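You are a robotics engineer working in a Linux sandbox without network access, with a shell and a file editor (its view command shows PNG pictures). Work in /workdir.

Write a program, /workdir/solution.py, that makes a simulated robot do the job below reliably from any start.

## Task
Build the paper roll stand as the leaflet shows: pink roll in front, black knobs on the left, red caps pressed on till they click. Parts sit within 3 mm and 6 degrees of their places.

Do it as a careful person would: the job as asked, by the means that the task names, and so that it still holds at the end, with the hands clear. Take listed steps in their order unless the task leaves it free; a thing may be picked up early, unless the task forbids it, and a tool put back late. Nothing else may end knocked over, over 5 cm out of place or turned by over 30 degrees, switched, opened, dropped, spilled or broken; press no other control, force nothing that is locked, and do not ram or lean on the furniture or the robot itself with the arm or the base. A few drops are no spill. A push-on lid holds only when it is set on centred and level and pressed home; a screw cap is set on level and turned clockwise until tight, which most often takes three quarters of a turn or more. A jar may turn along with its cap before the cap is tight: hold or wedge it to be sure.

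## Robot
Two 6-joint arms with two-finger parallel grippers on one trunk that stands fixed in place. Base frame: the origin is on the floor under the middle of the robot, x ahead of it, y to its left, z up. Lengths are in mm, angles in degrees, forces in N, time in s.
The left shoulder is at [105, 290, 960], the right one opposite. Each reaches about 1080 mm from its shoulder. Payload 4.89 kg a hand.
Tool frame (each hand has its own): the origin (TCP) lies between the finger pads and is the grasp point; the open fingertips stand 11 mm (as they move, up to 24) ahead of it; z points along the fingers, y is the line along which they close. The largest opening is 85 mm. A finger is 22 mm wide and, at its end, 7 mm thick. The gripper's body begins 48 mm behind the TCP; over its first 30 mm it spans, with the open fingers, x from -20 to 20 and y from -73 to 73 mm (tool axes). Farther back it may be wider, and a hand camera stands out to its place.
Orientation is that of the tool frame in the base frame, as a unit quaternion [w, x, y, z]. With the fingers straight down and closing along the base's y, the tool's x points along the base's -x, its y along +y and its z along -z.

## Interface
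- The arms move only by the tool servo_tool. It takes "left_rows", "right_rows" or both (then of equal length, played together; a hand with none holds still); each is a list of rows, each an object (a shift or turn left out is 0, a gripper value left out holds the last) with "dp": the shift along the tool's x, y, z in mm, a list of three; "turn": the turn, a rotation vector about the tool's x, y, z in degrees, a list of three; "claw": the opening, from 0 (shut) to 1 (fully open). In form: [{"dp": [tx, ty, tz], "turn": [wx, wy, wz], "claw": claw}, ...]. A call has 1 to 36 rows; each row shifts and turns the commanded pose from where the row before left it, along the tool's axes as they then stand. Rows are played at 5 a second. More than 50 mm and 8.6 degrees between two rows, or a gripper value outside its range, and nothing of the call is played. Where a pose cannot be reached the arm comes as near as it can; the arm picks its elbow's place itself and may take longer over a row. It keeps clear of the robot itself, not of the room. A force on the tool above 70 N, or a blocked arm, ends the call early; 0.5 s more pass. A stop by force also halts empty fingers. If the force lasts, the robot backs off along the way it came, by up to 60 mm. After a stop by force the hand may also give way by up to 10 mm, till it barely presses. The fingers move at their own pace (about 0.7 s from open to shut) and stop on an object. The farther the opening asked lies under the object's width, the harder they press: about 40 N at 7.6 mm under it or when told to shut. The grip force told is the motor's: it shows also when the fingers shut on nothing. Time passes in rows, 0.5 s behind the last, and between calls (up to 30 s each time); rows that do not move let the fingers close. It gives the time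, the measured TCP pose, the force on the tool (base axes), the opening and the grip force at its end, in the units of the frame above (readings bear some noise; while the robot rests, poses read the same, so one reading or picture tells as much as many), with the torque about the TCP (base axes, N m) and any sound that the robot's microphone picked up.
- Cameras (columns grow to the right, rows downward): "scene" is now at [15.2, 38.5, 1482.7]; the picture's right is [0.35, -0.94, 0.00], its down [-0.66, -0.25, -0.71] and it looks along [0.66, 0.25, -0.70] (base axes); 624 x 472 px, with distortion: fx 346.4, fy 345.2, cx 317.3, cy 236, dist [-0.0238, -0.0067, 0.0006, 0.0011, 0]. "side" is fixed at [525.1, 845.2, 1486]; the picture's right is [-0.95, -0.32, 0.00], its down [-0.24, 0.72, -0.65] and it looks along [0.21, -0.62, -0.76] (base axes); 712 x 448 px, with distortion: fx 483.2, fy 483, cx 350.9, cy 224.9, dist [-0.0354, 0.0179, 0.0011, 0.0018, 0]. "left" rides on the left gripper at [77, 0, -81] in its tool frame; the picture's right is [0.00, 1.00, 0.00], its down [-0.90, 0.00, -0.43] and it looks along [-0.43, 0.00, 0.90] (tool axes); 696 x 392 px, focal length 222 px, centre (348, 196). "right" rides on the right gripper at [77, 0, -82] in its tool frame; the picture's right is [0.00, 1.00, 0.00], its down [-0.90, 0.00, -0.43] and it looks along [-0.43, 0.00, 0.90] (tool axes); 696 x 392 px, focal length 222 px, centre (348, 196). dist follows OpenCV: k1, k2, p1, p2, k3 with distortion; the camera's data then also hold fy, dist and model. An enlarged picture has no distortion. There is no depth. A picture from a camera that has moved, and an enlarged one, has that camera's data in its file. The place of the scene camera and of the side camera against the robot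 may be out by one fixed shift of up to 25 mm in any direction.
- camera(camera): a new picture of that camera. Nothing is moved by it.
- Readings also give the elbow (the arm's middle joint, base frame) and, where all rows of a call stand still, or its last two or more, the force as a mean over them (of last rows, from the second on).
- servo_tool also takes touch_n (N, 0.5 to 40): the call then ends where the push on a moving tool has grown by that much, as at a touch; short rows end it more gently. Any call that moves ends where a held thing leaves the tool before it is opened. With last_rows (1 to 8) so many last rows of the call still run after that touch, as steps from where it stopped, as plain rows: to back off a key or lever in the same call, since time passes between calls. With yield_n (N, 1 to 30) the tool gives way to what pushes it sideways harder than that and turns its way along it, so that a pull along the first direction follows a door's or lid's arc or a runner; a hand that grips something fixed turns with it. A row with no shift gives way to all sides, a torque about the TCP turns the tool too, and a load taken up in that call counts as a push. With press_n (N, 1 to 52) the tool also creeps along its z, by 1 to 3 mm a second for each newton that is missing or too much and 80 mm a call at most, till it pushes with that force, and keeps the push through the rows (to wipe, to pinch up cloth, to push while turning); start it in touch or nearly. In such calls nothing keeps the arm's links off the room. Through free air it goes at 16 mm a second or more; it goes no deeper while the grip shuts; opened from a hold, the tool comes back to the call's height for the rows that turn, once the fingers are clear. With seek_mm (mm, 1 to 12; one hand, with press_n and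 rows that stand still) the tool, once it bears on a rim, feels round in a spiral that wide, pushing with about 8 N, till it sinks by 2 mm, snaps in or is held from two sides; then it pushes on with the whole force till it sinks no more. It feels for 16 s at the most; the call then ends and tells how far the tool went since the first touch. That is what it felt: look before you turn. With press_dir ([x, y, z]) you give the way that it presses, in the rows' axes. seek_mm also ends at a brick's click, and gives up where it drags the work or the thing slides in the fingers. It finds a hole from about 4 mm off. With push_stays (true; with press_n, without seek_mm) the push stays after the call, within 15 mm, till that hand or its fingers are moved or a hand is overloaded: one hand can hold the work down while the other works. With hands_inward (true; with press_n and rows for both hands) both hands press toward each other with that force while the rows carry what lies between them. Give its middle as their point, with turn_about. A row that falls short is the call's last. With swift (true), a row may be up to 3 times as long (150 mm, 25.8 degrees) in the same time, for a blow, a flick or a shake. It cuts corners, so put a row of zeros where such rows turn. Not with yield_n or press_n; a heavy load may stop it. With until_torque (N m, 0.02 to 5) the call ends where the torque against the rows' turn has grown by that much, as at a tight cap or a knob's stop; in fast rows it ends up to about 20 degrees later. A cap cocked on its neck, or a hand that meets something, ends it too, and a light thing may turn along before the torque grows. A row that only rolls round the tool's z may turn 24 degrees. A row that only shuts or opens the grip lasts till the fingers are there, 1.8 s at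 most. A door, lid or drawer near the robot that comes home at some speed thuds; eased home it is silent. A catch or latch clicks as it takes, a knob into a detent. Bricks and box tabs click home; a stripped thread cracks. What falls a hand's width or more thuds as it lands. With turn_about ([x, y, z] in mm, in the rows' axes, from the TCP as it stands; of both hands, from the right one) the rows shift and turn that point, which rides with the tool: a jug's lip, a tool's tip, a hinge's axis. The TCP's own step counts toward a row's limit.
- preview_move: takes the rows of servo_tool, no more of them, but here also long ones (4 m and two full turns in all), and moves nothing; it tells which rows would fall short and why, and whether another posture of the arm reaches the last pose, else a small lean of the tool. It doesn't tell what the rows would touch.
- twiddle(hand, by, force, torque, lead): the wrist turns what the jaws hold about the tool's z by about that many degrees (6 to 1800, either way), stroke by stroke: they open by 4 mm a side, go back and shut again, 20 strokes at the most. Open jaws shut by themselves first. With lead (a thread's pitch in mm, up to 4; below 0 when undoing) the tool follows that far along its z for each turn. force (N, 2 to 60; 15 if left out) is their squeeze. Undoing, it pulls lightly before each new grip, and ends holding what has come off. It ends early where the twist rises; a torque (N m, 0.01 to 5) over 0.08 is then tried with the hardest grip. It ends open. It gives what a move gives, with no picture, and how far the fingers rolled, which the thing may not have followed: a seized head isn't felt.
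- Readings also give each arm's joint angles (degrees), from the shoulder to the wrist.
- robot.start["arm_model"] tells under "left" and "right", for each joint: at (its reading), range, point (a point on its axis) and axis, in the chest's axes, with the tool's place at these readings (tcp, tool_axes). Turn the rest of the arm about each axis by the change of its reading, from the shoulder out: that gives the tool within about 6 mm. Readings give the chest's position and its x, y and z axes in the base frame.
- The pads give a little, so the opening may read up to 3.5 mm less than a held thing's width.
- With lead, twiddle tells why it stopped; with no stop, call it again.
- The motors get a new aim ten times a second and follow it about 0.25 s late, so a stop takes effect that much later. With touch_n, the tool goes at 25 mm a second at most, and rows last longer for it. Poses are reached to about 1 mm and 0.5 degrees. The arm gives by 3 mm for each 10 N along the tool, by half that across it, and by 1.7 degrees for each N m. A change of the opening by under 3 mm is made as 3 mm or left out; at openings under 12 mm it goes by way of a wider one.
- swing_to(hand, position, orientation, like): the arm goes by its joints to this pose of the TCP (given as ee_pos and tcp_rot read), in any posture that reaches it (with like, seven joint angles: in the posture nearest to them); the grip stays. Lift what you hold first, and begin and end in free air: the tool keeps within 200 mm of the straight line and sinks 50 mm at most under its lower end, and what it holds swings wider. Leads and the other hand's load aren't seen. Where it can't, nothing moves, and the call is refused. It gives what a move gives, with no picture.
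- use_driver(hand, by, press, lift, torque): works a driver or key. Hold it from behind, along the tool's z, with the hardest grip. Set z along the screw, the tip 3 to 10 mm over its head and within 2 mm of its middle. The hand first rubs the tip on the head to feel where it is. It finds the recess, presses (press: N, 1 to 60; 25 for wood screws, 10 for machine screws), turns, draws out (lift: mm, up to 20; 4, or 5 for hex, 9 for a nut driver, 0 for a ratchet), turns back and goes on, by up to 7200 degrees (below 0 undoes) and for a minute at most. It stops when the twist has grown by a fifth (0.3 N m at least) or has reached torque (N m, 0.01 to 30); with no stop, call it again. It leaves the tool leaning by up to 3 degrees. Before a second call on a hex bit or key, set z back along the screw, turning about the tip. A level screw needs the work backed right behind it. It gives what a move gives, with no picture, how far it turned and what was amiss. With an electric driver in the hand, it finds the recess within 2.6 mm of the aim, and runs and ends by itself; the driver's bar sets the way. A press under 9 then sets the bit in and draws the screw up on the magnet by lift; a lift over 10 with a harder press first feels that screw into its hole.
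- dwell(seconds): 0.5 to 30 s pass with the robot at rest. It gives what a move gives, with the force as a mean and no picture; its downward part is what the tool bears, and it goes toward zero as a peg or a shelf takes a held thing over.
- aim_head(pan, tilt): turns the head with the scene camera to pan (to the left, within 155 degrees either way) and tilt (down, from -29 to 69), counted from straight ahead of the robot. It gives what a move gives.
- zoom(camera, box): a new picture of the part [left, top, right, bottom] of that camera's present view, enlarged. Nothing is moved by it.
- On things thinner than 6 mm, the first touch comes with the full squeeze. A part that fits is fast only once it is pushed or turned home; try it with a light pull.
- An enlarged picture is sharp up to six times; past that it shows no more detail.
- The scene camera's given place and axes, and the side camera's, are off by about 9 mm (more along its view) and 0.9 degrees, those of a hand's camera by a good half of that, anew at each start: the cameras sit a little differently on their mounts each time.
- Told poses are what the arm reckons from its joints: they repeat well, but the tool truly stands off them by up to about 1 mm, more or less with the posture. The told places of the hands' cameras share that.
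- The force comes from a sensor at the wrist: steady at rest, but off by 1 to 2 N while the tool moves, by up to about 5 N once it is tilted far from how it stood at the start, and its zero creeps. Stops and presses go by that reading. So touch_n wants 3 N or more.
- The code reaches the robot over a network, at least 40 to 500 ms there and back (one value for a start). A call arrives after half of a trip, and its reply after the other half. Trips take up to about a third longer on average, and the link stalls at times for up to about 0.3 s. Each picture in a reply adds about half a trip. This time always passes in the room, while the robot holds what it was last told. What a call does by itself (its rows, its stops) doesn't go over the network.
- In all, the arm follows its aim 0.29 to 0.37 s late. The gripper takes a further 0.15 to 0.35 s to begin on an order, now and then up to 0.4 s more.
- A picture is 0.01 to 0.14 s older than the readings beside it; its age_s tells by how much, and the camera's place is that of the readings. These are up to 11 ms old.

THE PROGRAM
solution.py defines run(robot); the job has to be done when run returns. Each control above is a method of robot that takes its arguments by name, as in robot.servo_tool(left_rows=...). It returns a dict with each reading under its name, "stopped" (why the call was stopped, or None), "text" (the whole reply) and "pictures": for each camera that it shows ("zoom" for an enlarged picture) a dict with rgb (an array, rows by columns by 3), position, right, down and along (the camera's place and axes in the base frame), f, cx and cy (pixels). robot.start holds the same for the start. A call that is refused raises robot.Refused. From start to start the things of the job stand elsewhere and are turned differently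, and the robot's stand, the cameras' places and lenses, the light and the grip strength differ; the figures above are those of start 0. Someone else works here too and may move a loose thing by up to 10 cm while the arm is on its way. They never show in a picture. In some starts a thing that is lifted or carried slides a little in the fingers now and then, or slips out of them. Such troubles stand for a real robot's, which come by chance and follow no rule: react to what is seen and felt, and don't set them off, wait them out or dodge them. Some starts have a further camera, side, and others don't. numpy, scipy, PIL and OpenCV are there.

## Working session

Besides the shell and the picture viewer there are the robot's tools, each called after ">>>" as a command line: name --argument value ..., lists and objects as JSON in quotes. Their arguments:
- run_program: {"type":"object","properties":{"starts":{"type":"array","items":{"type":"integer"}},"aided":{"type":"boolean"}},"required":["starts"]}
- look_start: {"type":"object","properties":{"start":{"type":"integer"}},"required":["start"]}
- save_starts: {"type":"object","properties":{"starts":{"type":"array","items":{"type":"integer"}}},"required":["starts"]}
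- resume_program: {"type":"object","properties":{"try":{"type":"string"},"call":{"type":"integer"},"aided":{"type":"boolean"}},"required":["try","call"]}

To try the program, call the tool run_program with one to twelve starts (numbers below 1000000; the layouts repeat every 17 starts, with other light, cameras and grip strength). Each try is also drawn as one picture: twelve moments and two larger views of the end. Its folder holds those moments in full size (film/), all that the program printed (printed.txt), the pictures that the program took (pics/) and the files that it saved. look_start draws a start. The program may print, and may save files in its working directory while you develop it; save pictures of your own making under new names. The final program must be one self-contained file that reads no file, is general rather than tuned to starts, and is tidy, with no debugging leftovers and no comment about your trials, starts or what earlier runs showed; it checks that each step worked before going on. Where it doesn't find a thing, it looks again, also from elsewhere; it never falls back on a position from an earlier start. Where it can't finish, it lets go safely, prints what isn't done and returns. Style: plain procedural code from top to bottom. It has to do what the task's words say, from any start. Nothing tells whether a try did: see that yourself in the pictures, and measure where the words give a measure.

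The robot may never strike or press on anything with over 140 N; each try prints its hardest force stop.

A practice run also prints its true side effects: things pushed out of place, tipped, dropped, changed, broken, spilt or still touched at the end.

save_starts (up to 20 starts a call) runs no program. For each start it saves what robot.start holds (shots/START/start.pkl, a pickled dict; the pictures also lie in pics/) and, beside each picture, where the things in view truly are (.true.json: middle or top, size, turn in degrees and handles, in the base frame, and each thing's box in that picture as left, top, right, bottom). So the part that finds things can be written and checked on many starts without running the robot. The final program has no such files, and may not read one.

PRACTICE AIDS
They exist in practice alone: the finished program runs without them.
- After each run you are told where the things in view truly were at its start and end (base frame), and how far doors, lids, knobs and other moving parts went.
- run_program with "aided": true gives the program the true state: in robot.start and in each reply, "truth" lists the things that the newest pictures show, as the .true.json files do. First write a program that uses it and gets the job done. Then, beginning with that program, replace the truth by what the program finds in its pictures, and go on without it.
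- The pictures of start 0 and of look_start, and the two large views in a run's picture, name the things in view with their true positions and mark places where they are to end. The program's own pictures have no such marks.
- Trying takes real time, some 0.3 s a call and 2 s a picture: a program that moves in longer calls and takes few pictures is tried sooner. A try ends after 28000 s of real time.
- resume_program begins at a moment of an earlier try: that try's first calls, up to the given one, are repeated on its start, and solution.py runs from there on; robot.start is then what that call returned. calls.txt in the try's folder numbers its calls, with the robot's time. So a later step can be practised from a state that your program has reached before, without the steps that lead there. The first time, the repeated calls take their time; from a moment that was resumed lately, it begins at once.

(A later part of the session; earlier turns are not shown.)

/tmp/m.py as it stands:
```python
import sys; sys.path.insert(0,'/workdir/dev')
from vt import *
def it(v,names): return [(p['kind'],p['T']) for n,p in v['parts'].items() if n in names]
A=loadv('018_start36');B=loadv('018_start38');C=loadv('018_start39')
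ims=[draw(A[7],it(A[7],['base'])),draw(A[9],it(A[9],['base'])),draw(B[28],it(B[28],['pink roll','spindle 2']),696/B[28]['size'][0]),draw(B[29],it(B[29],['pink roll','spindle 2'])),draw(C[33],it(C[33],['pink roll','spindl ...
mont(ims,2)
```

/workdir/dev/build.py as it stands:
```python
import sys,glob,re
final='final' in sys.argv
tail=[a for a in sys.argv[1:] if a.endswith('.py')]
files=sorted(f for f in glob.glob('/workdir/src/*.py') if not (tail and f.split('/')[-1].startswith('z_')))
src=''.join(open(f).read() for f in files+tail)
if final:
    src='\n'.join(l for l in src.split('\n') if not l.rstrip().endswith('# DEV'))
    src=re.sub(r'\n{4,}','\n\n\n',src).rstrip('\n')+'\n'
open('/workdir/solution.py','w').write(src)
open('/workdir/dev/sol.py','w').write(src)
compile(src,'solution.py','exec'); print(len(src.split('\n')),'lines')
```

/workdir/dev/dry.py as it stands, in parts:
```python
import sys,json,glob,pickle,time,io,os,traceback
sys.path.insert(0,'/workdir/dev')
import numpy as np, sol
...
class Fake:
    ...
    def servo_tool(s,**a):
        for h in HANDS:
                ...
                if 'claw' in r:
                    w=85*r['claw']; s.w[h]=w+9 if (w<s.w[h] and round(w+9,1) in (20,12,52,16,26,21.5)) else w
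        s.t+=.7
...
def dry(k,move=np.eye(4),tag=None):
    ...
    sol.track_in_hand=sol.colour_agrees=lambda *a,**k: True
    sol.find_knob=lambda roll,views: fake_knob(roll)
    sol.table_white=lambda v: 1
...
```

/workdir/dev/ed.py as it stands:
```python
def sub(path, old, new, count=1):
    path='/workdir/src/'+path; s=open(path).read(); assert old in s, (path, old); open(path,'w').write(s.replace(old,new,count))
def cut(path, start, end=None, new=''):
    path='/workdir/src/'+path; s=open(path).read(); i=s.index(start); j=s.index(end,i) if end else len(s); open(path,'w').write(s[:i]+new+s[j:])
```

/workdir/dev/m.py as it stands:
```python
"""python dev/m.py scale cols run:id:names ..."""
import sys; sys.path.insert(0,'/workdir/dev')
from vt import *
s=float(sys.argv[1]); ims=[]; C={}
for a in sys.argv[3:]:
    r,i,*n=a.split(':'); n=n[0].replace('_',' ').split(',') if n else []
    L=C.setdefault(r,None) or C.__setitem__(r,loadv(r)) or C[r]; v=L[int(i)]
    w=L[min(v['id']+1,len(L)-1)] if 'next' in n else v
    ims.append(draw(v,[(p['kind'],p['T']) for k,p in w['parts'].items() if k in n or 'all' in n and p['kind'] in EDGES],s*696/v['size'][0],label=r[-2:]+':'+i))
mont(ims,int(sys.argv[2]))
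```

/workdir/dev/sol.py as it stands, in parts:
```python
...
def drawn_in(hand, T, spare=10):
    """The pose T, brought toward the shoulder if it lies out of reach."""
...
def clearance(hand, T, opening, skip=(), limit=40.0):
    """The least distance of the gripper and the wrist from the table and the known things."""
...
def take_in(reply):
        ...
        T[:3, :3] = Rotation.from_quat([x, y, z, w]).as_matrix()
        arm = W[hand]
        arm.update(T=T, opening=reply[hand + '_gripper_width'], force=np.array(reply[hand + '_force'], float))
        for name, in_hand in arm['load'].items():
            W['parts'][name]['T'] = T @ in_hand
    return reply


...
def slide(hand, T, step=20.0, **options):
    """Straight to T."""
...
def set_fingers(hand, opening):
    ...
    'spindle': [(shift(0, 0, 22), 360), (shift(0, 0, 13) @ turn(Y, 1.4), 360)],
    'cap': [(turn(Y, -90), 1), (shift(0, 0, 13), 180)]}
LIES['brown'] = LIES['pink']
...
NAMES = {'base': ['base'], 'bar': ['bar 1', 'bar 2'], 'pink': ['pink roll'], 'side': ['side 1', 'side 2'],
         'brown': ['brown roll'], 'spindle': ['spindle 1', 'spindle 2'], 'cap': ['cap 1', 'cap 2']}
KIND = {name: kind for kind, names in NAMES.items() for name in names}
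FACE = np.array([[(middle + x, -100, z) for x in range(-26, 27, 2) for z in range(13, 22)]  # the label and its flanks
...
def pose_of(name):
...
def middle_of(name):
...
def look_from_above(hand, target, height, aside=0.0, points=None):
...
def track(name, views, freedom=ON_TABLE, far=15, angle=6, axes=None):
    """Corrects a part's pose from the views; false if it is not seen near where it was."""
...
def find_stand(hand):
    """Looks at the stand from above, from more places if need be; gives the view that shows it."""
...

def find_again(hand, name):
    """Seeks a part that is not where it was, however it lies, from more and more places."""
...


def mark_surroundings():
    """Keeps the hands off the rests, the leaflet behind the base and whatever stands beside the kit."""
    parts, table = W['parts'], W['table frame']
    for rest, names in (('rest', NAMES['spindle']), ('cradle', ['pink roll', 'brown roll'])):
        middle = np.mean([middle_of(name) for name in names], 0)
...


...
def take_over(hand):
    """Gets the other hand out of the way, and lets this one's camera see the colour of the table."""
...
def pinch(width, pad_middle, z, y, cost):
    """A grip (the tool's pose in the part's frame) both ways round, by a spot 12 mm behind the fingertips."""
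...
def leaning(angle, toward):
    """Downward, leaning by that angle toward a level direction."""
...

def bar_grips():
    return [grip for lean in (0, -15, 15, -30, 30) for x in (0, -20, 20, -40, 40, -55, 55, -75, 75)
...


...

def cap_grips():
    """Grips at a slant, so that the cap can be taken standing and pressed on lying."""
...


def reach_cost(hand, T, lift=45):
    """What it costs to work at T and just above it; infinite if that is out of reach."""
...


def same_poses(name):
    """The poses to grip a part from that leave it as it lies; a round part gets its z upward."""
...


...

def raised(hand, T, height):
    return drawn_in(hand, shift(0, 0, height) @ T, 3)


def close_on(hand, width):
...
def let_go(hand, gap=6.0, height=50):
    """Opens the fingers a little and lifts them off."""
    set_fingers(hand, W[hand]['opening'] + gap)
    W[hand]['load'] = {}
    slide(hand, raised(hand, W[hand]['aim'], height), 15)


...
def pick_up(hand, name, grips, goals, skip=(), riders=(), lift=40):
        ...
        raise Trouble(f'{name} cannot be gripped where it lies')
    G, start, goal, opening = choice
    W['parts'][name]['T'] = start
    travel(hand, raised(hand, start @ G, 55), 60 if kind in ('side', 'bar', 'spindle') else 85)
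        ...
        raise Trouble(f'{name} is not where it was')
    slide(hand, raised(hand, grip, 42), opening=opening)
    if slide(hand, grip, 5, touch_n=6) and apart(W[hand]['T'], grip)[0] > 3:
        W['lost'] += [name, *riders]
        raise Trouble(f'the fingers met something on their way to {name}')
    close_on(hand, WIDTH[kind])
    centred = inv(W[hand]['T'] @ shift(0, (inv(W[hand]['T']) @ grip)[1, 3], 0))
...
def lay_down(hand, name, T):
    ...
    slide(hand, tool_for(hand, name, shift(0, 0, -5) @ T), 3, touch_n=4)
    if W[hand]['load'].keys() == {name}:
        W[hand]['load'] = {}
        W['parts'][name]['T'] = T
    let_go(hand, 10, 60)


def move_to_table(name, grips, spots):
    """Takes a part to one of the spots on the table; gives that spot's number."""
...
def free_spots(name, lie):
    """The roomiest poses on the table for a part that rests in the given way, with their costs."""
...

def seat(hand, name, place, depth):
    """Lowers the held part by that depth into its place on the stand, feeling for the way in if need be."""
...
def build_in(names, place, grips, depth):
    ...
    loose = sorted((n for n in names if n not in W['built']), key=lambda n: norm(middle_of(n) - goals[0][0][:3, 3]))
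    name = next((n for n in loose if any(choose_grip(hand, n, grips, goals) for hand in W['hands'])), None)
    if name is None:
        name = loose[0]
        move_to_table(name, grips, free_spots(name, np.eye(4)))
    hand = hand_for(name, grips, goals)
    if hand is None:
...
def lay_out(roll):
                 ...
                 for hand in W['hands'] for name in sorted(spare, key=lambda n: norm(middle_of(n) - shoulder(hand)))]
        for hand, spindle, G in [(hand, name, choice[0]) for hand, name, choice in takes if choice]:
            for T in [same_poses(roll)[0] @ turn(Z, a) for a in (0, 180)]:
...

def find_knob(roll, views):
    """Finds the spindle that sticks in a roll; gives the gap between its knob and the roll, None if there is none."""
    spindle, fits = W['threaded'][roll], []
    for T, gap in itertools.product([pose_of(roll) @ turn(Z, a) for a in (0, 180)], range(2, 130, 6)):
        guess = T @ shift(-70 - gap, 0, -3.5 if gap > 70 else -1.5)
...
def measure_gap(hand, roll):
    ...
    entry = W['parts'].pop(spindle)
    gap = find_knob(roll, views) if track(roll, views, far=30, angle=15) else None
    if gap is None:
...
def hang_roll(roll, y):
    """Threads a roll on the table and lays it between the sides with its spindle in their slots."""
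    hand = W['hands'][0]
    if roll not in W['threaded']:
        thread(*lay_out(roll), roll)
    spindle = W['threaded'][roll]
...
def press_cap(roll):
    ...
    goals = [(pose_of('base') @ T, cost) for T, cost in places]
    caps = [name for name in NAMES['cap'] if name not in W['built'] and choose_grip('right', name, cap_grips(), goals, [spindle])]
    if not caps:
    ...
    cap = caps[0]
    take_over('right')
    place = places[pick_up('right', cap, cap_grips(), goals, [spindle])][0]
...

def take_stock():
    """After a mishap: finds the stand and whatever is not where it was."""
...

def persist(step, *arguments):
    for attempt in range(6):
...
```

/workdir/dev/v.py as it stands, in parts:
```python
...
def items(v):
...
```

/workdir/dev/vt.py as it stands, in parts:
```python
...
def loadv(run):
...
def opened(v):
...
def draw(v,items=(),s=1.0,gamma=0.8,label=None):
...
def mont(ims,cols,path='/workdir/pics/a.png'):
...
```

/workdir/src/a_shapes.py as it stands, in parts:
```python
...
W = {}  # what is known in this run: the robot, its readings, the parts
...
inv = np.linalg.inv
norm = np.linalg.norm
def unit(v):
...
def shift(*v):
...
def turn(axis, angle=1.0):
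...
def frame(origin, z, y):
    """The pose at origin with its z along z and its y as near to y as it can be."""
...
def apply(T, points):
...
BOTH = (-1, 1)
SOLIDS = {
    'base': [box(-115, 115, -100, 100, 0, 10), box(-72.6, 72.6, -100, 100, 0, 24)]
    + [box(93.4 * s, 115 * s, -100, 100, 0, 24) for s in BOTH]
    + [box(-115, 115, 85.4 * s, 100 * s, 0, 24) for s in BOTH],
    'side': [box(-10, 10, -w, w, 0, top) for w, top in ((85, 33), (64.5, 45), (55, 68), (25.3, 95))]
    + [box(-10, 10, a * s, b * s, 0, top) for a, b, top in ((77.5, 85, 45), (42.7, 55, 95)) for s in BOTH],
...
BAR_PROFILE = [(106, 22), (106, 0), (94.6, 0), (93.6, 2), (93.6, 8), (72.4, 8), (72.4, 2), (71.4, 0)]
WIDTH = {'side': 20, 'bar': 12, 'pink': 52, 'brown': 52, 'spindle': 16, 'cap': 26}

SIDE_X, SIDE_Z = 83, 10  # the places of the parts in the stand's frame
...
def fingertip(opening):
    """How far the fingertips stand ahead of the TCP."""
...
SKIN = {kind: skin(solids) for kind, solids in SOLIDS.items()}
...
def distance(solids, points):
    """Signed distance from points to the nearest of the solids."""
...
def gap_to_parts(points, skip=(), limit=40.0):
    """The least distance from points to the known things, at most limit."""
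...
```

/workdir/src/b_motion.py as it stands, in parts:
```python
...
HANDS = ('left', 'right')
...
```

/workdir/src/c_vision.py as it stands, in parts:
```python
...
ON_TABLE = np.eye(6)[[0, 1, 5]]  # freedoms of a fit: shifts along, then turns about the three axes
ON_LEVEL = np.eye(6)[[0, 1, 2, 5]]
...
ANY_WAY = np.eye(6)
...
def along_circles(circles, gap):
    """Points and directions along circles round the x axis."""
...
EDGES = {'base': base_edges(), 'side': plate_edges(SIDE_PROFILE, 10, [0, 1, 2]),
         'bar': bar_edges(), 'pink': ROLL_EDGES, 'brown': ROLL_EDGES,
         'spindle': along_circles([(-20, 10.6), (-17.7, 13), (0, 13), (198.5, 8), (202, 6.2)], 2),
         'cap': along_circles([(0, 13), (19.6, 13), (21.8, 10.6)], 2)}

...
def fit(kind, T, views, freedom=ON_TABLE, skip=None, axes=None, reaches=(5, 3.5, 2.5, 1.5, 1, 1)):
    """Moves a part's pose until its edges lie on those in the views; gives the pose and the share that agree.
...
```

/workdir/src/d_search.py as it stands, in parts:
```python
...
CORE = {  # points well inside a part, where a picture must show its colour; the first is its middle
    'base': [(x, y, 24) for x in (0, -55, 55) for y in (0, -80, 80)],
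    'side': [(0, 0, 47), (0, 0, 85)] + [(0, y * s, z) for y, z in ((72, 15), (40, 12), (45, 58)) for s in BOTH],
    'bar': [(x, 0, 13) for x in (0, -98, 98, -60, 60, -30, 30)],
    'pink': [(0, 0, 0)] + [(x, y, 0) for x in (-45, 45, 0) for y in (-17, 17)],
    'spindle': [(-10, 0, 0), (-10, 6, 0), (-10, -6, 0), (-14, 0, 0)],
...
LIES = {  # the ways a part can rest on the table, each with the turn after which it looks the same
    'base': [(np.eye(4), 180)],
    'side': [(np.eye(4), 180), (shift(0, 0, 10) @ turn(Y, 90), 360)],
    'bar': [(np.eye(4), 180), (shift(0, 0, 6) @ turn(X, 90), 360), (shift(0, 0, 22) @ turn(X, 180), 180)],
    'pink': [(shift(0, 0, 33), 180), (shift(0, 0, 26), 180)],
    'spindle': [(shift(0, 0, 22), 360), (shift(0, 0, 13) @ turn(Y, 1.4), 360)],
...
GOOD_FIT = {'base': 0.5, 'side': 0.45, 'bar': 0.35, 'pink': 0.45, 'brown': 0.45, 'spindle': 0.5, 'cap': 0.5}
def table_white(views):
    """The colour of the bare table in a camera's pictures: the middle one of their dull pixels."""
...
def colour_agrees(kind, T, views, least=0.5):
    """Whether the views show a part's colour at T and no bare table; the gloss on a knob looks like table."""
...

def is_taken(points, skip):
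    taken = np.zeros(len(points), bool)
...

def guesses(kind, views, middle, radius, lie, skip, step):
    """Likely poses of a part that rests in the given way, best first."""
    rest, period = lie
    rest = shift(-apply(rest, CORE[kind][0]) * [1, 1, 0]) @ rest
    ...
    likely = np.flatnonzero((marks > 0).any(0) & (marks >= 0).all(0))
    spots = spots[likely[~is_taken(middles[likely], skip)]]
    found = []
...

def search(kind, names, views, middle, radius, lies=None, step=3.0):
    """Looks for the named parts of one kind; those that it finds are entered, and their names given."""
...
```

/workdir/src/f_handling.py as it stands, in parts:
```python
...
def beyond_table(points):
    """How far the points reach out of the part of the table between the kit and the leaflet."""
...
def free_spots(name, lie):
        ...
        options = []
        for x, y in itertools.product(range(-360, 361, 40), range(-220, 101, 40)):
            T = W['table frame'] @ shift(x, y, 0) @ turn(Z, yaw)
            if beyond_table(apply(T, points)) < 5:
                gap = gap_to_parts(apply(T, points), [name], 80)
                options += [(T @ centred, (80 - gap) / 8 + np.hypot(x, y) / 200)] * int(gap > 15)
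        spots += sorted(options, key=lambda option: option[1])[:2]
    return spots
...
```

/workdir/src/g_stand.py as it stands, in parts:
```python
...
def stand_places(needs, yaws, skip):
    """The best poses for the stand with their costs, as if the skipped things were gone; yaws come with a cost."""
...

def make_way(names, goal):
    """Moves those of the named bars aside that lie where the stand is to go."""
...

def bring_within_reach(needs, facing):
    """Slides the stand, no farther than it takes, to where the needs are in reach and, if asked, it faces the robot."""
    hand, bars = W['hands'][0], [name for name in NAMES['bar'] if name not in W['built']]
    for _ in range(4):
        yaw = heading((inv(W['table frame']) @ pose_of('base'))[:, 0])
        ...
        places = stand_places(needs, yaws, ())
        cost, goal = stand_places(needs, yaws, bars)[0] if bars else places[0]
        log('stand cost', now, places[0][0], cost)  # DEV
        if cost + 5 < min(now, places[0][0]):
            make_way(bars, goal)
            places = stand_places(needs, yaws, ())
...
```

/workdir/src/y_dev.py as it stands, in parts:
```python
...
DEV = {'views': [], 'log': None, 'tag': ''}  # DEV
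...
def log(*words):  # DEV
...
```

View /workdir/pics/a.png

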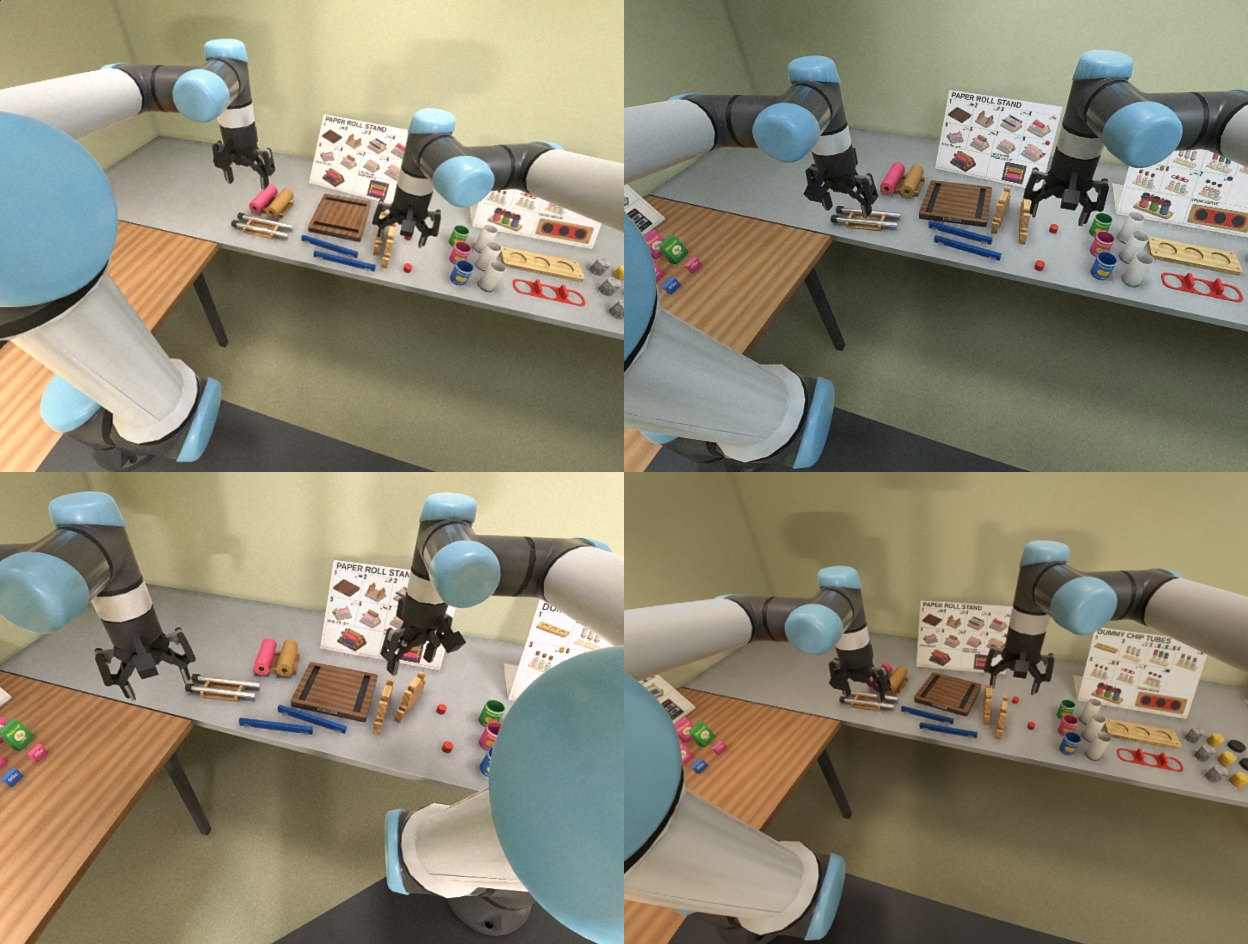

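```bash
cd /workdir; cat > /tmp/e4.py <<'EOF'
import sys; sys.path.insert(0,'/workdir/dev')
from ed import *
sub('f_handling.py','''range(-220, 101, 40)):
            T = W['table frame'] @ shift(x, y, 0) @ turn(Z, yaw)
            if beyond_table(apply(T, points)) < 5:
                gap = gap_to_parts(apply(T, points), [name], 80)
                options += [(T @ centred, (80 - gap) / 8 + np.hypot(x, y) / 200)] * int(gap > 15)
''','''range(-260, 101, 20)):
            T = W['table frame'] @ shift(x, y, 0) @ turn(Z, yaw)
            out = beyond_table(apply(T, points))
            if out < 35 and beyond_table(T[None, :3, 3]) < 12:
                gap = gap_to_parts(apply(T, points), [name], 80)
                options += [(T @ centred, (80 - gap) / 8 + out / 5 + np.hypot(x, y) / 200)] * int(gap > 15)
''')
EOF
python /tmp/e4.py; python dev/build.py; OMP_NUM_THREADS=1 python dev/dry.py 2; grep "stand cost\|] drag\|grip" dry/2.txt | cut -c1-120 | uniq | head -20
```

```text
2024 lines
2 left built 0 drags 0 t 40 cpu 7 TROUBLE bar 2 cannot be taken to a free spot @bring_within_reach>make_way>move_to_table
[7|0] stand cost inf 12.05 2.75
[7|0] grip bar 1 0 none
[7|0] grip bar 1 44 20.14 [23.19  0.   30.09] z [ 0.    0.26 -0.97] room 5.82 5.48
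[15|0] grip bar 1 44 20.14 [23.19  0.   30.09] z [ 0.    0.26 -0.97] room 5.82 5.48
[40|0] grip bar 2 0 none
```

```bash
cd /workdir; cat > /tmp/e5.py <<'EOF'
import sys; sys.path.insert(0,'/workdir/dev')
from ed import *
cut('g_stand.py','def make_way','def bring_within_reach','''def make_way(bar, goal):
    """Moves a bar aside that lies where the stand is to go."""
    W['parts']['way'] = {'kind': 'base', 'T': goal}
    spots = free_spots(bar, np.eye(4))
    del W['parts']['way']
    move_to_table(bar, bar_grips(), spots)


''')
sub('g_stand.py','''    hand, bars = W['hands'][0], [name for name in NAMES['bar'] if name not in W['built']]
''','''    hand = W['hands'][0]
    bar = min(NAMES['bar'], key=lambda name: norm(middle_of(name) - middle_of('base')))
''')
sub('g_stand.py','''stand_places(needs, yaws, bars)[0] if bars else places[0]''','''stand_places(needs, yaws, [bar])[0] if bar not in W['built'] else places[0]''')
sub('g_stand.py','make_way(bars, goal)','make_way(bar, goal)')
EOF
python /tmp/e5.py; python dev/build.py; OMP_NUM_THREADS=1 python dev/dry.py 2; grep "stand cost\|] drag\|grip" dry/2.txt | cut -c1-120 | uniq | head -20
```

```text
2023 lines
2 left built 10 drags 4 t 640 cpu 27 ok
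[7|0] stand cost inf 12.05 4.94
[7|0] grip bar 2 0 none
[7|0] grip bar 2 28 20.1 [23.19  0.   30.09] z [ 0.03  0.26 -0.97] room 5.82 5.48
[15|0] grip bar 2 28 20.1 [23.19  0.   30.09] z [ 0.03  0.26 -0.97] room 5.82 5.48
[50|0] drag [911. 188.] 0.0 -> [836. 203. 740.] 0 grip [-104.2     0.     36.58] [ 0.  0. -1.]
[67|0] grip side 1 48 6.91 [ 0.    0.   88.15] z [ 0.  0. -1.] room -0.2 8
[68|0] grip side 1 48 6.91 [ 0.    0.   88.15] z [ 0.  0. -1.] room -0.2 8
[96|0] grip side 2 82 1.93 [ 0.    0.   88.15] z [ 0.  0. -1.] room 8 8
[98|0] grip side 2 82 1.93 [ 0.    0.   88.15] z [ 0.  0. -1.] room 8 8
[129|0] grip bar 1 74 3.7 [40.    0.   28.84] z [ 0.  0. -1.] room 6.59 8
[131|0] grip bar 1 74 3.7 [40.    0.   28.84] z [ 0.  0. -1.] room 6.59 8
[166|0] grip bar 2 0 none
[166|0] grip bar 2 28 4.55 [23.19  0.   30.09] z [ 0.18  0.18 -0.97] room 5.48 8
[166|0] grip bar 2 0 none
[166|0] grip bar 2 28 4.55 [23.19  0.   30.09] z [ 0.18  0.18 -0.97] room 5.48 8
[169|0] grip bar 2 28 4.55 [23.19  0.   30.09] z [ 0.18  0.18 -0.97] room 5.48 8
[199|0] stand cost inf 7.43 7.43
[204|0] drag [836. 203.] 0.0 -> [836. 168. 740.] 0 grip [ 0.   71.   58.34] [ 0.  0. -1.]
[221|0] drag [836. 168.] 0.0 -> [836. 168. 740.] -75.0 grip [ -0.   -71.    50.69] [ 0.  0. -1.]
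[243|0] drag [836. 168.] -78.0 -> [836. 188. 740.] 0 grip [ -0.   -71.    58.34] [ 0.  0. -1.]
```

```bash
cd /workdir; sed -n '/slipped/,$p' runs/019_start44/log.txt | cut -c1-170 | head -24; python dev/m.py 1 2 019_start44:11 019_start44:12 019_start44:13 019_start44:14 019_start44:15 019_start44:16; tail -25 runs/019_start44/printed.txt | cut -c1-200
```

```text
[81|30] TROUBLE side 1 slipped out of the fingers
[89|35] stand [0.29 1.22 0.3 ] [-0.17  0.28 -0.08] 0.73 view 10
[93|37] search side 1 [786.59 -21.74 748.89] [0.54 0.29 0.22]
[93|37] grip side 2 38 0.14 [ 0.    0.   88.15] z [ 0.  0. -1.] room 8 8
[93|37] grip side 2 38 0.14 [ 0.    0.   88.15] z [ 0.  0. -1.] room 8 8
[96|38] grip side 2 38 0.14 [ 0.    0.   88.15] z [ 0.  0. -1.] room 8 8
[99|40] track side 2 [ 0.32 -2.02 -0.  ] [ 0.    0.   -0.05] 0.19 view 12
[99|40] TROUBLE side 2 is not where it was
[108|45] stand [-0.21  0.9   0.26] [-0.1   0.35  0.09] 0.74 view 13
[112|47] search side 2 [837.72  31.57 739.05] [0.34 0.33 0.27 0.26 0.24 0.24 0.21 0.19 0.19]
[116|49] search side 2 [835.95  40.04 739.05] [0.28 0.26 0.23 0.23]
[121|51] search side 2 None []
[128|53] search side 2 None []
[136|55] search side 2 None []
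[146|57] search side 2 None []
[161|59] search side 2 [883.3  419.47 749.05] [0.3  0.24]
[161|59] TROUBLE side 2 was not found again
[175|62] stand [ 0.32  5.12 -0.3 ] [-0.09 -0.09  0.03] 1.0 view 21
[179|64] search side 2 [852.16  33.35 738.97] [0.37 0.36 0.3  0.28 0.28 0.25 0.24 0.23 0.22]
[183|66] search side 2 [850.78  33.15 738.97] [0.32 0.3  0.25 0.23]
[188|68] search side 2 None []
[195|70] search side 2 None []
[203|72] search side 2 None []
[213|74] search side 2 [1201.41  354.44  748.97] [0.28]
build_in: side 1 slipped out of the fingers
build_in: side 2 is not where it was
build_in: side 2 was not found again
build_in: side 2 was not found again
build_in: side 2 was not found again
build_in: side 2 was not found again
not done: side 2 was not found again
```

View /workdir/pics/a.png

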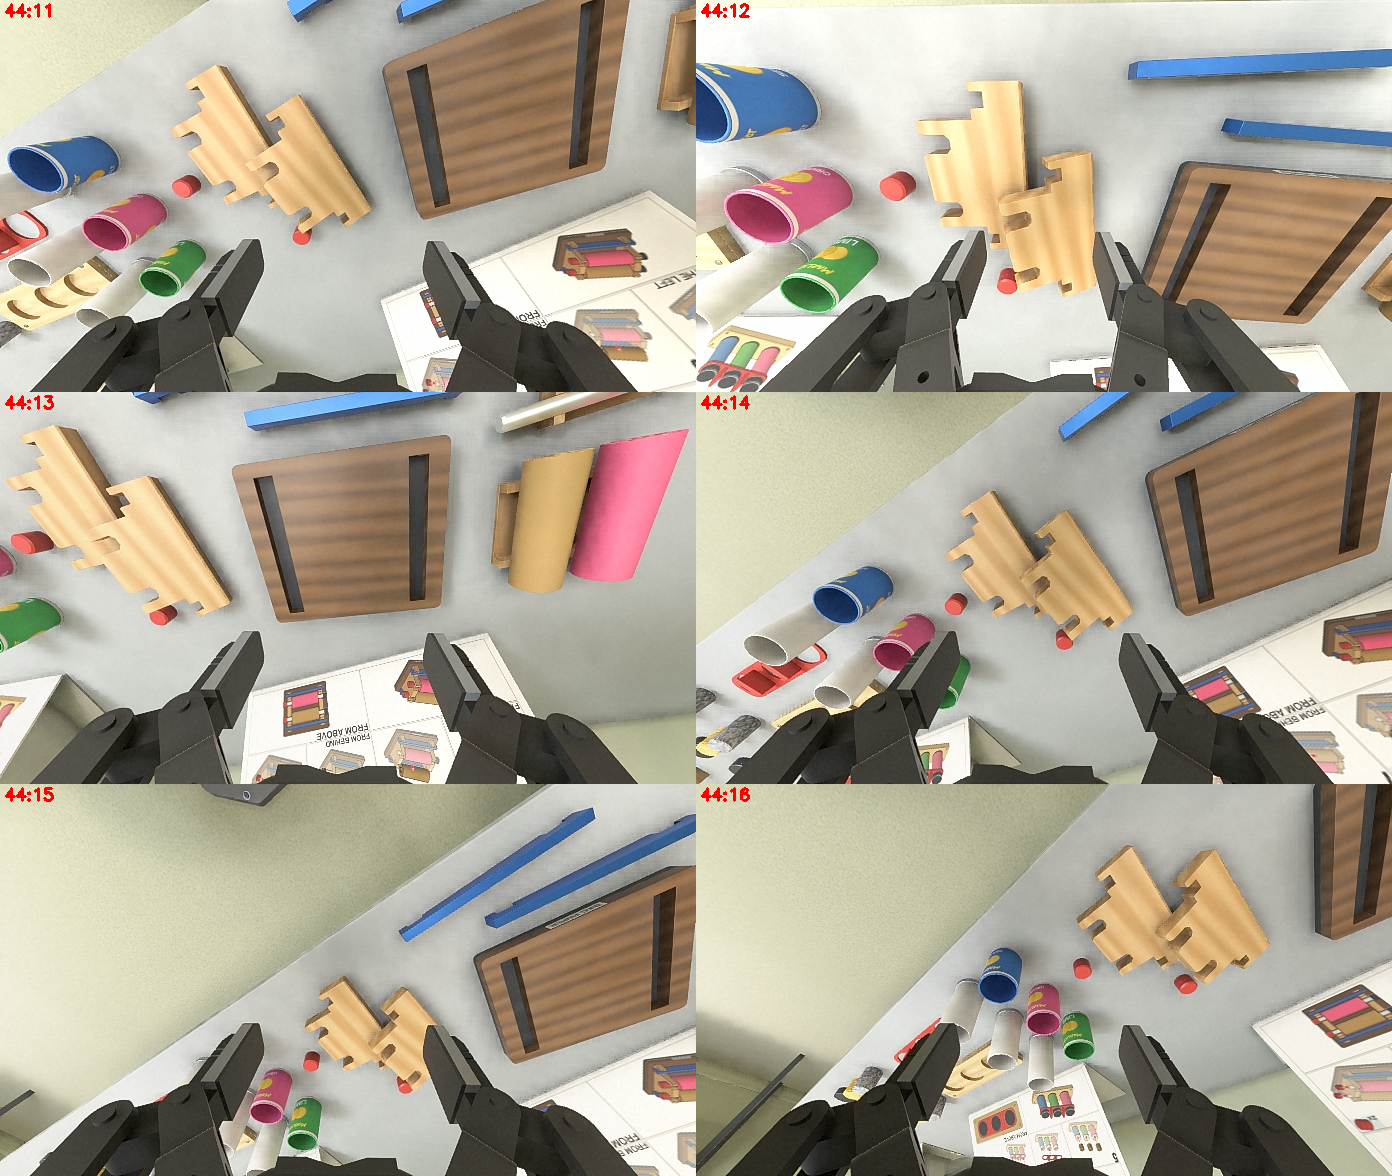

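```bash
cd /workdir; cat > /tmp/e6.py <<'EOF'
import sys; sys.path.insert(0,'/workdir/dev')
from ed import *
cut('d_search.py','def guesses','    rest, period = lie','''def propped(kind):
    """The ways a fallen part can rest on other things, roughly."""
    lies = []
    for rest, period in LIES[kind][kind != 'cap':]:
        middle = apply(rest, CORE[kind][0])
        lies += [(shift(0, 0, height) @ rest, period) for height in (24, 42, 60)]
        lies += [(shift(middle + 12 * Z) @ turn(axis, s * 13) @ shift(-middle) @ rest, 360)
                 for axis in ((X, Y) if kind == 'side' else (Y,)) for s in BOTH if kind != 'cap']
    return lies


def guesses(kind, views, middle, radius, lie, step):
    """Likely poses of a part that rests in the given way, best first."""
''')
sub('d_search.py','is_taken(middles[likely], skip)','is_taken(middles[likely])')
cut('d_search.py','def is_taken','def propped','''def is_taken(points):
    taken = np.zeros(len(points), bool)
    for part in W['parts'].values():
        if part['kind'] in EDGES:
            taken |= distance(SOLIDS[part['kind']], apply(inv(part['T']), points)) < 2
    return taken


''')
cut('d_search.py','def search',None,'''def search(kind, names, views, middle, radius, fallen=False, step=3.0):
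    """Looks for the named parts of one kind; those that it finds are entered, and their names given."""
    def possible(T):
        return not is_taken(apply(T, CORE[kind])).any() and apply(T, SKIN[kind])[:, 2].min() > W['table'] - 4

    for name in names:
        W['parts'].pop(name, None)
    level = ON_LEVEL if kind in ('pink', 'brown') else ON_TABLE
    ways = [(lie, level, 0) for lie in LIES[kind][:3 if fallen else 1]]
    ways += [(lie, ANY_WAY, 0.1) for lie in propped(kind) if fallen]
    trials = [(T, freedom, handicap) for lie, freedom, handicap in ways
              for T in guesses(kind, views, middle, radius, lie, step)[:4 if handicap else 10]]
    done = []
    for name in names:
        fits = []
        for T, freedom, handicap in trials:
            if possible(T):
                for reaches in ((9, 7, 5, 5), (5, 3.5, 2.5, 1.5, 1, 1))[not handicap:]:
                    T, agree = fit(kind, T, views, freedom, (), shift(apply(T, CORE[kind][0])), reaches)
                fits += [(T, agree - handicap)] * int(possible(T) and colour_agrees(kind, T, views))
        T, agree = max(fits, key=lambda result: result[1], default=(None, 0))
        log('search', name, *([] if T is None else [T[:3, 3], 'up', T[2, :3]]), np.sort([f[1] for f in fits])[::-1][:10])  # DEV
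        if agree < GOOD_FIT[kind]:
            break
        W['parts'][name] = {'kind': kind, 'T': T}
        done.append(name)
    return done


''')
EOF
python /tmp/e6.py; python dev/build.py; cat >> dev/vt.py <<'EOF'
def restore(L,i,hand=None):
    v=opened(L[i]); W.clear(); W.update(parts={n:dict(p) for n,p in v['parts'].items()},table=v['table'],built=[],lost=[]); DEV['log']=sys.stdout
    for h in HANDS:
        vs=[opened(u) for u in L[:12] if u['hand']==h and u['f']<230]
        W[h]={'white':table_white(vs[:3]) if vs else None,'load':{}}
    return v
EOF
cat > /tmp/t.py <<'EOF'
import sys,time; sys.path.insert(0,'/workdir/dev')
from vt import *
L=loadv('019_start44'); restore(L,11)
for ids in ([11],[11,13],[14,16],[13,14,15]):
    restore(L,11)
    views=[opened(L[i]) for i in ids]; t=time.time()
    for n in ('cap 1','cap 2'): W['parts'].pop(n)
    print(search('side',['side 1','side 2'],views,[830,30],150,True),time.time()-t); t=time.time()
    print(search('cap',['cap 1','cap 2'],views,[830,30],190,True),time.time()-t)
mont([draw(v,[(p['kind'],p['T']) for n,p in W['parts'].items() if p['kind'] in('side','cap')],1.0) for v in views[:2]],2)
EOF
OMP_NUM_THREADS=1 python /tmp/t.py
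```

```text
2042 lines
[0|0] search side 1 [786.67 -28.65 748.89] up [-1.  0.  0.] [0.85 0.85 0.79 0.78 0.78 0.78 0.73 0.73 0.51 0.51]
[0|0] search side 2 [846.79  41.42 747.68] up [-0.95  0.    0.31] [0.79 0.79 0.79 0.78 0.51 0.45 0.41 0.29 0.29 0.25]
['side 1', 'side 2'] 6.416062116622925
[0|0] search cap 1 [ 798.24 -164.35  738.89] up [1. 0. 0.] [0.87 0.76 0.7  0.69 0.65 0.57 0.52 0.5  0.49 0.47]
[0|0] search cap 2 [931.83 -58.73 738.89] up [1. 0. 0.] [0.76 0.69 0.52 0.5  0.49 0.46 0.45 0.4  0.39 0.35]
['cap 1', 'cap 2'] 1.3216702938079834
[0|0] search side 1 [846.94  41.1  747.15] up [-0.95  0.    0.32] [0.78 0.78 0.78 0.78 0.78 0.77 0.68 0.68 0.68 0.43]
[0|0] search side 2 [786.82 -28.7  748.89] up [-1.  0.  0.] [0.81 0.81 0.81 0.4  0.33 0.25 0.25 0.24 0.17 0.16]
['side 1', 'side 2'] 11.146331071853638
[0|0] search cap 1 [ 798.41 -165.15  738.89] up [1. 0. 0.] [0.79 0.79 0.78 0.62 0.6  0.47 0.44 0.43 0.41 0.36]
[0|0] search cap 2 [932.16 -59.39 738.89] up [1. 0. 0.] [0.79 0.6  0.44 0.43 0.41 0.34 0.34 0.34 0.33 0.31]
['cap 1', 'cap 2'] 2.5672409534454346
[0|0] search side 1 [786.78 -28.55 748.89] up [-1.  0.  0.] [0.8  0.7  0.69 0.67 0.67 0.67 0.4  0.4  0.37 0.37]
[0|0] search side 2 [847.66  41.56 746.33] up [-0.95  0.    0.31] [0.67 0.67 0.67 0.4  0.37 0.37 0.37 0.32 0.3  0.3 ]
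['side 1', 'side 2'] 11.815004587173462
[0|0] search cap 1 [931.81 -58.08 738.89] up [1. 0. 0.] [0.83 0.77 0.73 0.72 0.68 0.6  0.55 0.43 0.4  0.39]
[0|0] search cap 2 [ 798.73 -163.58  738.89] up [1. 0. 0.] [0.77 0.68 0.55 0.43 0.26 0.19 0.19 0.18]
['cap 1', 'cap 2'] 1.6968278884887695
[0|0] search side 1 [786.88 -28.4  748.89] up [-1.  0.  0.] [0.73 0.73 0.73 0.71 0.71 0.71 0.71 0.71 0.71 0.69]
[0|0] search side 2 [847.01  41.45 747.44] up [-0.95  0.    0.31] [0.71 0.71 0.71 0.71 0.71 0.71 0.4  0.33 0.25 0.24]
['side 1', 'side 2'] 17.997202396392822
[0|0] search cap 1 [ 798.6  -163.15  740.66] up [ 1.   -0.01 -0.01] [0.74 0.69 0.68 0.59 0.52 0.52 0.48 0.4  0.39 0.37]
[0|0] search cap 2 [932.05 -58.75 738.89] up [1. 0. 0.] [0.68 0.59 0.52 0.4  0.39 0.27 0.24 0.23 0.23 0.2 ]
['cap 1', 'cap 2'] 2.148662805557251
```

```bash
cd /workdir; cat > /tmp/e7.py <<'EOF'
import sys; sys.path.insert(0,'/workdir/dev')
from ed import *
sub('d_search.py',"for rest, period in LIES[kind][kind != 'cap':]:","for rest, period in LIES[kind]:")
sub('d_search.py',"'cap': [(turn(Y, -90), 1), (shift(0, 0, 13), 180)]}","'cap': [(turn(Y, -90), 1), (shift(0, 0, 13), 360), (shift(0, 0, 22) @ turn(Y, 90), 1)]}")
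sub('c_vision.py',"'cap': along_circles([(0, 13), (19.6, 13)","'cap': along_circles([(0, 8), (0, 13), (19.6, 13)")
sub('a_shapes.py',"WIDTH = {'side': 20, 'bar': 12, 'pink': 52, 'brown': 52, 'spindle': 16, 'cap': 26}",
"WIDTH = {'side': 20, 'bar': 12, 'pink': 52, 'brown': 52, 'spindle': 16, 'cap': 26}\nPOST = 50.7  # the width of the post between a side's slots")

# grips
sub('f_handling.py','def bar_grips():','''def post_grips():
    """Grips on a side's middle post, at a slant, so that it can be taken lying and set down standing."""
    grips = []
    for s, lean in itertools.product(BOTH, (45, 35, 55, 25)):
        z = leaning(90 - lean, -s * X)
        tip = np.array([s * (11 * -z[2] - 8.5), 0, 71.5 + 11 * abs(z[0])])
        grips += pinch(POST, tip - 12 * z, z, Y, 3 + abs(lean - 45) / 10)
    return grips


def bar_grips():''')
cut('f_handling.py','def cap_grips','def reach_cost','''def cap_grips(either_way=False):
    """Grips at a slant, so that the cap can be taken standing and pressed on lying; shallow ones take it lying."""
    grips = []
    for slant, deep, cost in ((40, 22, 0), (30, 22, 1.5), (50, 22, 1.5), (50, 11.5, 5), (60, 11.5, 6)) + (
            (90, 11.5, 6), (130, 11.5, 6)) * either_way:
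        sin, cos = np.sin(np.radians(slant)), np.cos(np.radians(slant))
        z = np.array([-cos, 0, -sin])
        tip = np.array([11 + np.sign(cos.round(2)) * (11 * sin - 7.5), 0, max(-11 * abs(cos) - 9 * (slant == 90), 11 * abs(cos) - deep)])
        grips += [(G, cost + 3 * (G[2, 0] < 0)) for G, cost in pinch(26, tip - 12 * z, z, Y, cost)]
    return grips


def jaws(name, G):
    """The width of a part in a grip, and how much farther the fingers may open there."""
    return (POST, 4) if KIND[name] == 'side' and abs(G[1, 1]) > 0.7 else (WIDTH[KIND[name]], 12)


''')
cut('f_handling.py','def same_poses','def raised','''def same_poses(name, T=None):
    """The poses to grip a part from that leave it as it lies; a round part gets its z upward."""
    T = pose_of(name) if T is None else T
    if KIND[name] in ('side', 'bar'):
        return [T]
    if abs(T[2, 0]) > 0.7:
        return [T @ turn(X, a) for a in range(0, 360, 20)]
    across = np.cross(Z, T[:3, 0])
    return [frame(T[:3, 3], np.cross(T[:3, 0], across), across)]


def choose_grip(hand, name, grips, goals, skip=(), spot=None):
    """The best way to take a part from where it lies, or from that spot, to one of the goals; None if there is none.

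    Gives the cost, the grip, the part's pose to start from, the goal and the opening to come with.
    """
    starts, options = same_poses(name, spot), []
    for G, cost in grips:
        takes = [(reach_cost(hand, T @ G), T) for T in starts if (T @ G)[2, 2] < -0.3]
        takes = [take for take in takes if take[0] < np.inf]
        puts = [(reach_cost(hand, T @ G) + extra, T) for T, extra in goals] if takes else []
        options += [(cost + a + b, G, start, goal) for a, start in takes for b, goal in puts if b < np.inf]
    best, known = None, {}

    def room(T, opening):
        key = T.round(2).tobytes()
        if key not in known:
            known[key] = clearance(hand, T, opening, [name, *skip], 8)
        return known[key]

    for cost, G, start, goal in sorted(options, key=lambda option: option[0]):
        if best and cost > best[0]:
            break
        width, spare = jaws(name, G)
        taking = room(start @ G, width + 5)
        putting = room(goal @ G, width + 5) if taking > -1 else -1
        cost += 2 * (max(0, 3 - taking) + max(0, 2 - putting))
        if putting > -1 and (not best or cost < best[0]):
            best = cost, G, start, goal, width + min(spare, 5 + np.clip(taking - 1, 0, 6))
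    if spot is None: log('grip', name, len(options), *([best[0], best[1][:3, 3], 'z', (best[2] @ best[1])[:3, 2], 'room', room(best[2] @ best[1], 0), room(best[3] @ best[1], 0)] if best else ['none']))  # DEV
    return best


''')
sub('f_handling.py','''    set_fingers(hand, W[hand]['opening'] + gap)
    W[hand]['load'] = {}
''','''    arm = W[hand]
    set_fingers(hand, arm['opening'] + min([gap] + [jaws(name, inv(T))[1] + 1 for name, T in arm['load'].items()]))
    arm['load'] = {}
''')
sub('f_handling.py',"slide(hand, raised(hand, W[hand]['aim'], height), 15)","slide(hand, raised(hand, arm['aim'], height), 15)")
sub('f_handling.py','    G, start, goal, opening = choice\n','    G, start, goal, opening = choice[1:]\n')
sub('f_handling.py','''    slide(hand, raised(hand, grip, 42), opening=opening)
''','''    slide(hand, drawn_in(hand, shift(42 * unit(Z - grip[2, 1] * grip[:3, 1])) @ grip, 3), opening=opening)
''')
sub('f_handling.py','close_on(hand, WIDTH[kind])','close_on(hand, jaws(name, G)[0])')
sub('f_handling.py','''    if W[hand]['load'].keys() == {name}:
        W[hand]['load'] = {}
        W['parts'][name]['T'] = T
    let_go(hand, 10, 60)
''','''    change, held = T @ inv(pose_of(name)), list(W[hand]['load'])
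    poses = [change @ pose_of(n) for n in held]
    let_go(hand, 10, 60)
    for n, pose in zip(held, poses):
        W['parts'][n]['T'] = pose
''')
sub('f_handling.py','''def seat(hand''','''def relocate(name, any_grips, lies, hands, grips, goals, skip=()):
    """Moves a part to a spot on the table from which one of the hands can take it to a goal with one of the grips."""
    spots = []
    for T, cost in [spot for lie, _ in lies for spot in free_spots(name, lie)]:
        ways = list(filter(None, (choose_grip(hand, name, grips, goals, skip, T) for hand in hands)))
        spots += [(pose, cost + min(way[0] for way in ways)) for pose in same_poses(name, T) if ways]
    move_to_table(name, any_grips, spots)


def seat(hand''')
sub('f_handling.py','''    name = next((n for n in loose if any(choose_grip(hand, n, grips, goals) for hand in W['hands'])), None)
    if name is None:
        name = loose[0]
        move_to_table(name, grips, free_spots(name, np.eye(4)))
    hand''','''    name = next((n for n in loose if any(choose_grip(hand, n, grips, goals) for hand in W['hands'])), None)
    if name is None:
        name = max(loose, key=lambda n: middle_of(n)[2].round(-1) + 10 * (0.1 < abs(pose_of(n)[2, 2]) < 0.9))
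        relocate(name, grips + post_grips() * (KIND[name] == 'side'), LIES[KIND[name]][:1], W['hands'], grips, goals)
    hand''')
sub('h_rolls.py','(hand, name, choice[0])','(hand, name, choice[1])')
cut('h_rolls.py',"    caps = [name for name in NAMES['cap']","    take_over('right')",'''    caps = [name for name in NAMES['cap'] if name not in W['built']]
    cap = next((name for name in caps if choose_grip('right', name, cap_grips(), goals, [spindle])), None)
    if cap is None:
        cap = caps[0]
        relocate(cap, cap_grips(True), LIES['cap'][:2], ['right'], cap_grips(), goals, [spindle])
''')
# knob
cut('h_rolls.py','def find_knob','    for T, gap in','''def find_knob(roll, spindle, views):
    """Finds a spindle that sticks in a roll; gives the gap between its knob and the roll, None if there is none."""
    fits = []
''')
sub('h_rolls.py','range(2, 130, 6)','range(2, 190, 6)')
sub('h_rolls.py',"gap = find_knob(roll, views) if","gap = find_knob(roll, spindle, views) if")
cut('e_looking.py','def find_again','def mark_surroundings','')
cut('z_main.py','def take_stock','def persist','''def seek_missing(views, middle, radius):
    """Looks in the views for the parts that have no entry, however they lie."""
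    for kind, names in NAMES.items():
        for roll, spindle in itertools.product(ROLLS, names if kind == 'spindle' else ()):
            fitting = W['threaded'].get(roll, spindle) == spindle and roll in W['parts'] and spindle not in W['parts']
            if fitting and find_knob(roll, spindle, views) is not None:
                W['threaded'][roll] = spindle
        missing = [name for name in names if name not in W['parts']]
        found = search(kind, missing, views, middle, radius, True) if missing else []
        W['threaded'] = {roll: spindle for roll, spindle in W['threaded'].items() if spindle not in found}


def find_again(hand):
    """Seeks the lost parts, and any that they have knocked, from more and more places."""
    lost, W['lost'], views = W['lost'], [], []
    last = np.r_[middle_of(lost[0])[:2], W['table']]
    near = [name for name in KIND if name not in ['base', *W['built'], *lost] and norm(middle_of(name) - last) < 170]
    for spots, radius in (([(60, 20), (-60, -100)], 200), ([(190, -60), (-190, 0)], 330), ([(340, 0), (-340, -60)], 520)):
        for x, y in spots:
            try:
                views.append(look_from_above(hand, last + W['table frame'][:3, :3] @ [x, y, 0], 280))
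            except Trouble:
                continue
        old = {name: W['parts'].pop(name) for name in set(lost)}
        for name in near:
            if not (track(name, views, far=0) and colour_agrees(KIND[name], pose_of(name), views, 0)):
                old[name] = W['parts'].pop(name)
        seek_missing(views, last, radius)
        lost, near = [name for name in old if name not in W['parts']], []
        W['parts'].update({name: old[name] for name in lost})
        if not lost:
            break


def take_stock():
    """After a mishap: finds the stand and whatever is not where it was."""
    hand = W['hands'][0]
    take_over(hand)
    find_stand(hand)
    if W['lost']:
        find_again(hand)


''')
sub('e_looking.py',"KIND = {name: kind","ROLLS = NAMES['pink'] + NAMES['brown']\nKIND = {name: kind")
sub('e_looking.py',"('cradle', ['pink roll', 'brown roll'])","('cradle', ROLLS)")
s=open('/workdir/dev/dry.py').read().replace('lambda roll,views: fake_knob','lambda roll,spindle,views: fake_knob').replace('(20,12,52,16,26,21.5)','(20,12,52,16,26,21.5,50.7,22)'); open('/workdir/dev/dry.py','w').write(s)
EOF
python /tmp/e7.py; python dev/build.py; python - <<'EOF'
import sys; sys.path.insert(0,'/workdir/dev')
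from sol import *
for G,c in cap_grips(True)[::2]: print(c,G[:3,2],apply(G,[(-11,0,fingertip(26)),(11,0,fingertip(26))]).ravel())
for G,c in post_grips()[::2]: print(c,G[:3,2],apply(G,[(-11,0,fingertip(50.7)),(11,0,fingertip(50.7))]).ravel())
EOF
```

```text
2084 lines
3 [-0.77  0.   -0.64] [  3.5    0.     0.    17.64   0.   -16.85]
4.5 [-0.87  0.   -0.5 ] [  3.5    0.    -0.    14.5    0.   -19.05]
4.5 [-0.64  0.   -0.77] [  3.5    0.     0.    20.35   0.   -14.14]
8 [-0.64  0.   -0.77] [  3.5    0.     2.64  20.35   0.   -11.5 ]
9 [-0.5   0.   -0.87] [  3.5    0.     0.    22.55   0.   -11.  ]
9 [-0.  0. -1.] [-0.  0. -9. 22.  0. -9.]
6 [ 0.64  0.   -0.77] [  1.65   0.   -11.5   18.5    0.     2.64]
3.0 [ 0.71  0.   -0.71] [-7.06  0.   71.5   8.5   0.   87.06]
4.0 [ 0.82  0.   -0.57] [-4.12  0.   71.5   8.5   0.   89.52]
4.0 [ 0.57  0.   -0.82] [-9.52  0.   71.5   8.5   0.   84.12]
5.0 [ 0.91  0.   -0.42] [-0.8   0.   71.5   8.5   0.   91.44]
3.0 [-0.71 -0.   -0.71] [-8.5   0.   87.06  7.06  0.   71.5 ]
4.0 [-0.82 -0.   -0.57] [-8.5   0.   89.52  4.12  0.   71.5 ]
4.0 [-0.57 -0.   -0.82] [-8.5   0.   84.12  9.52  0.   71.5 ]
5.0 [-0.91 -0.   -0.42] [-8.5   0.   91.44  0.8   0.   71.5 ]
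```

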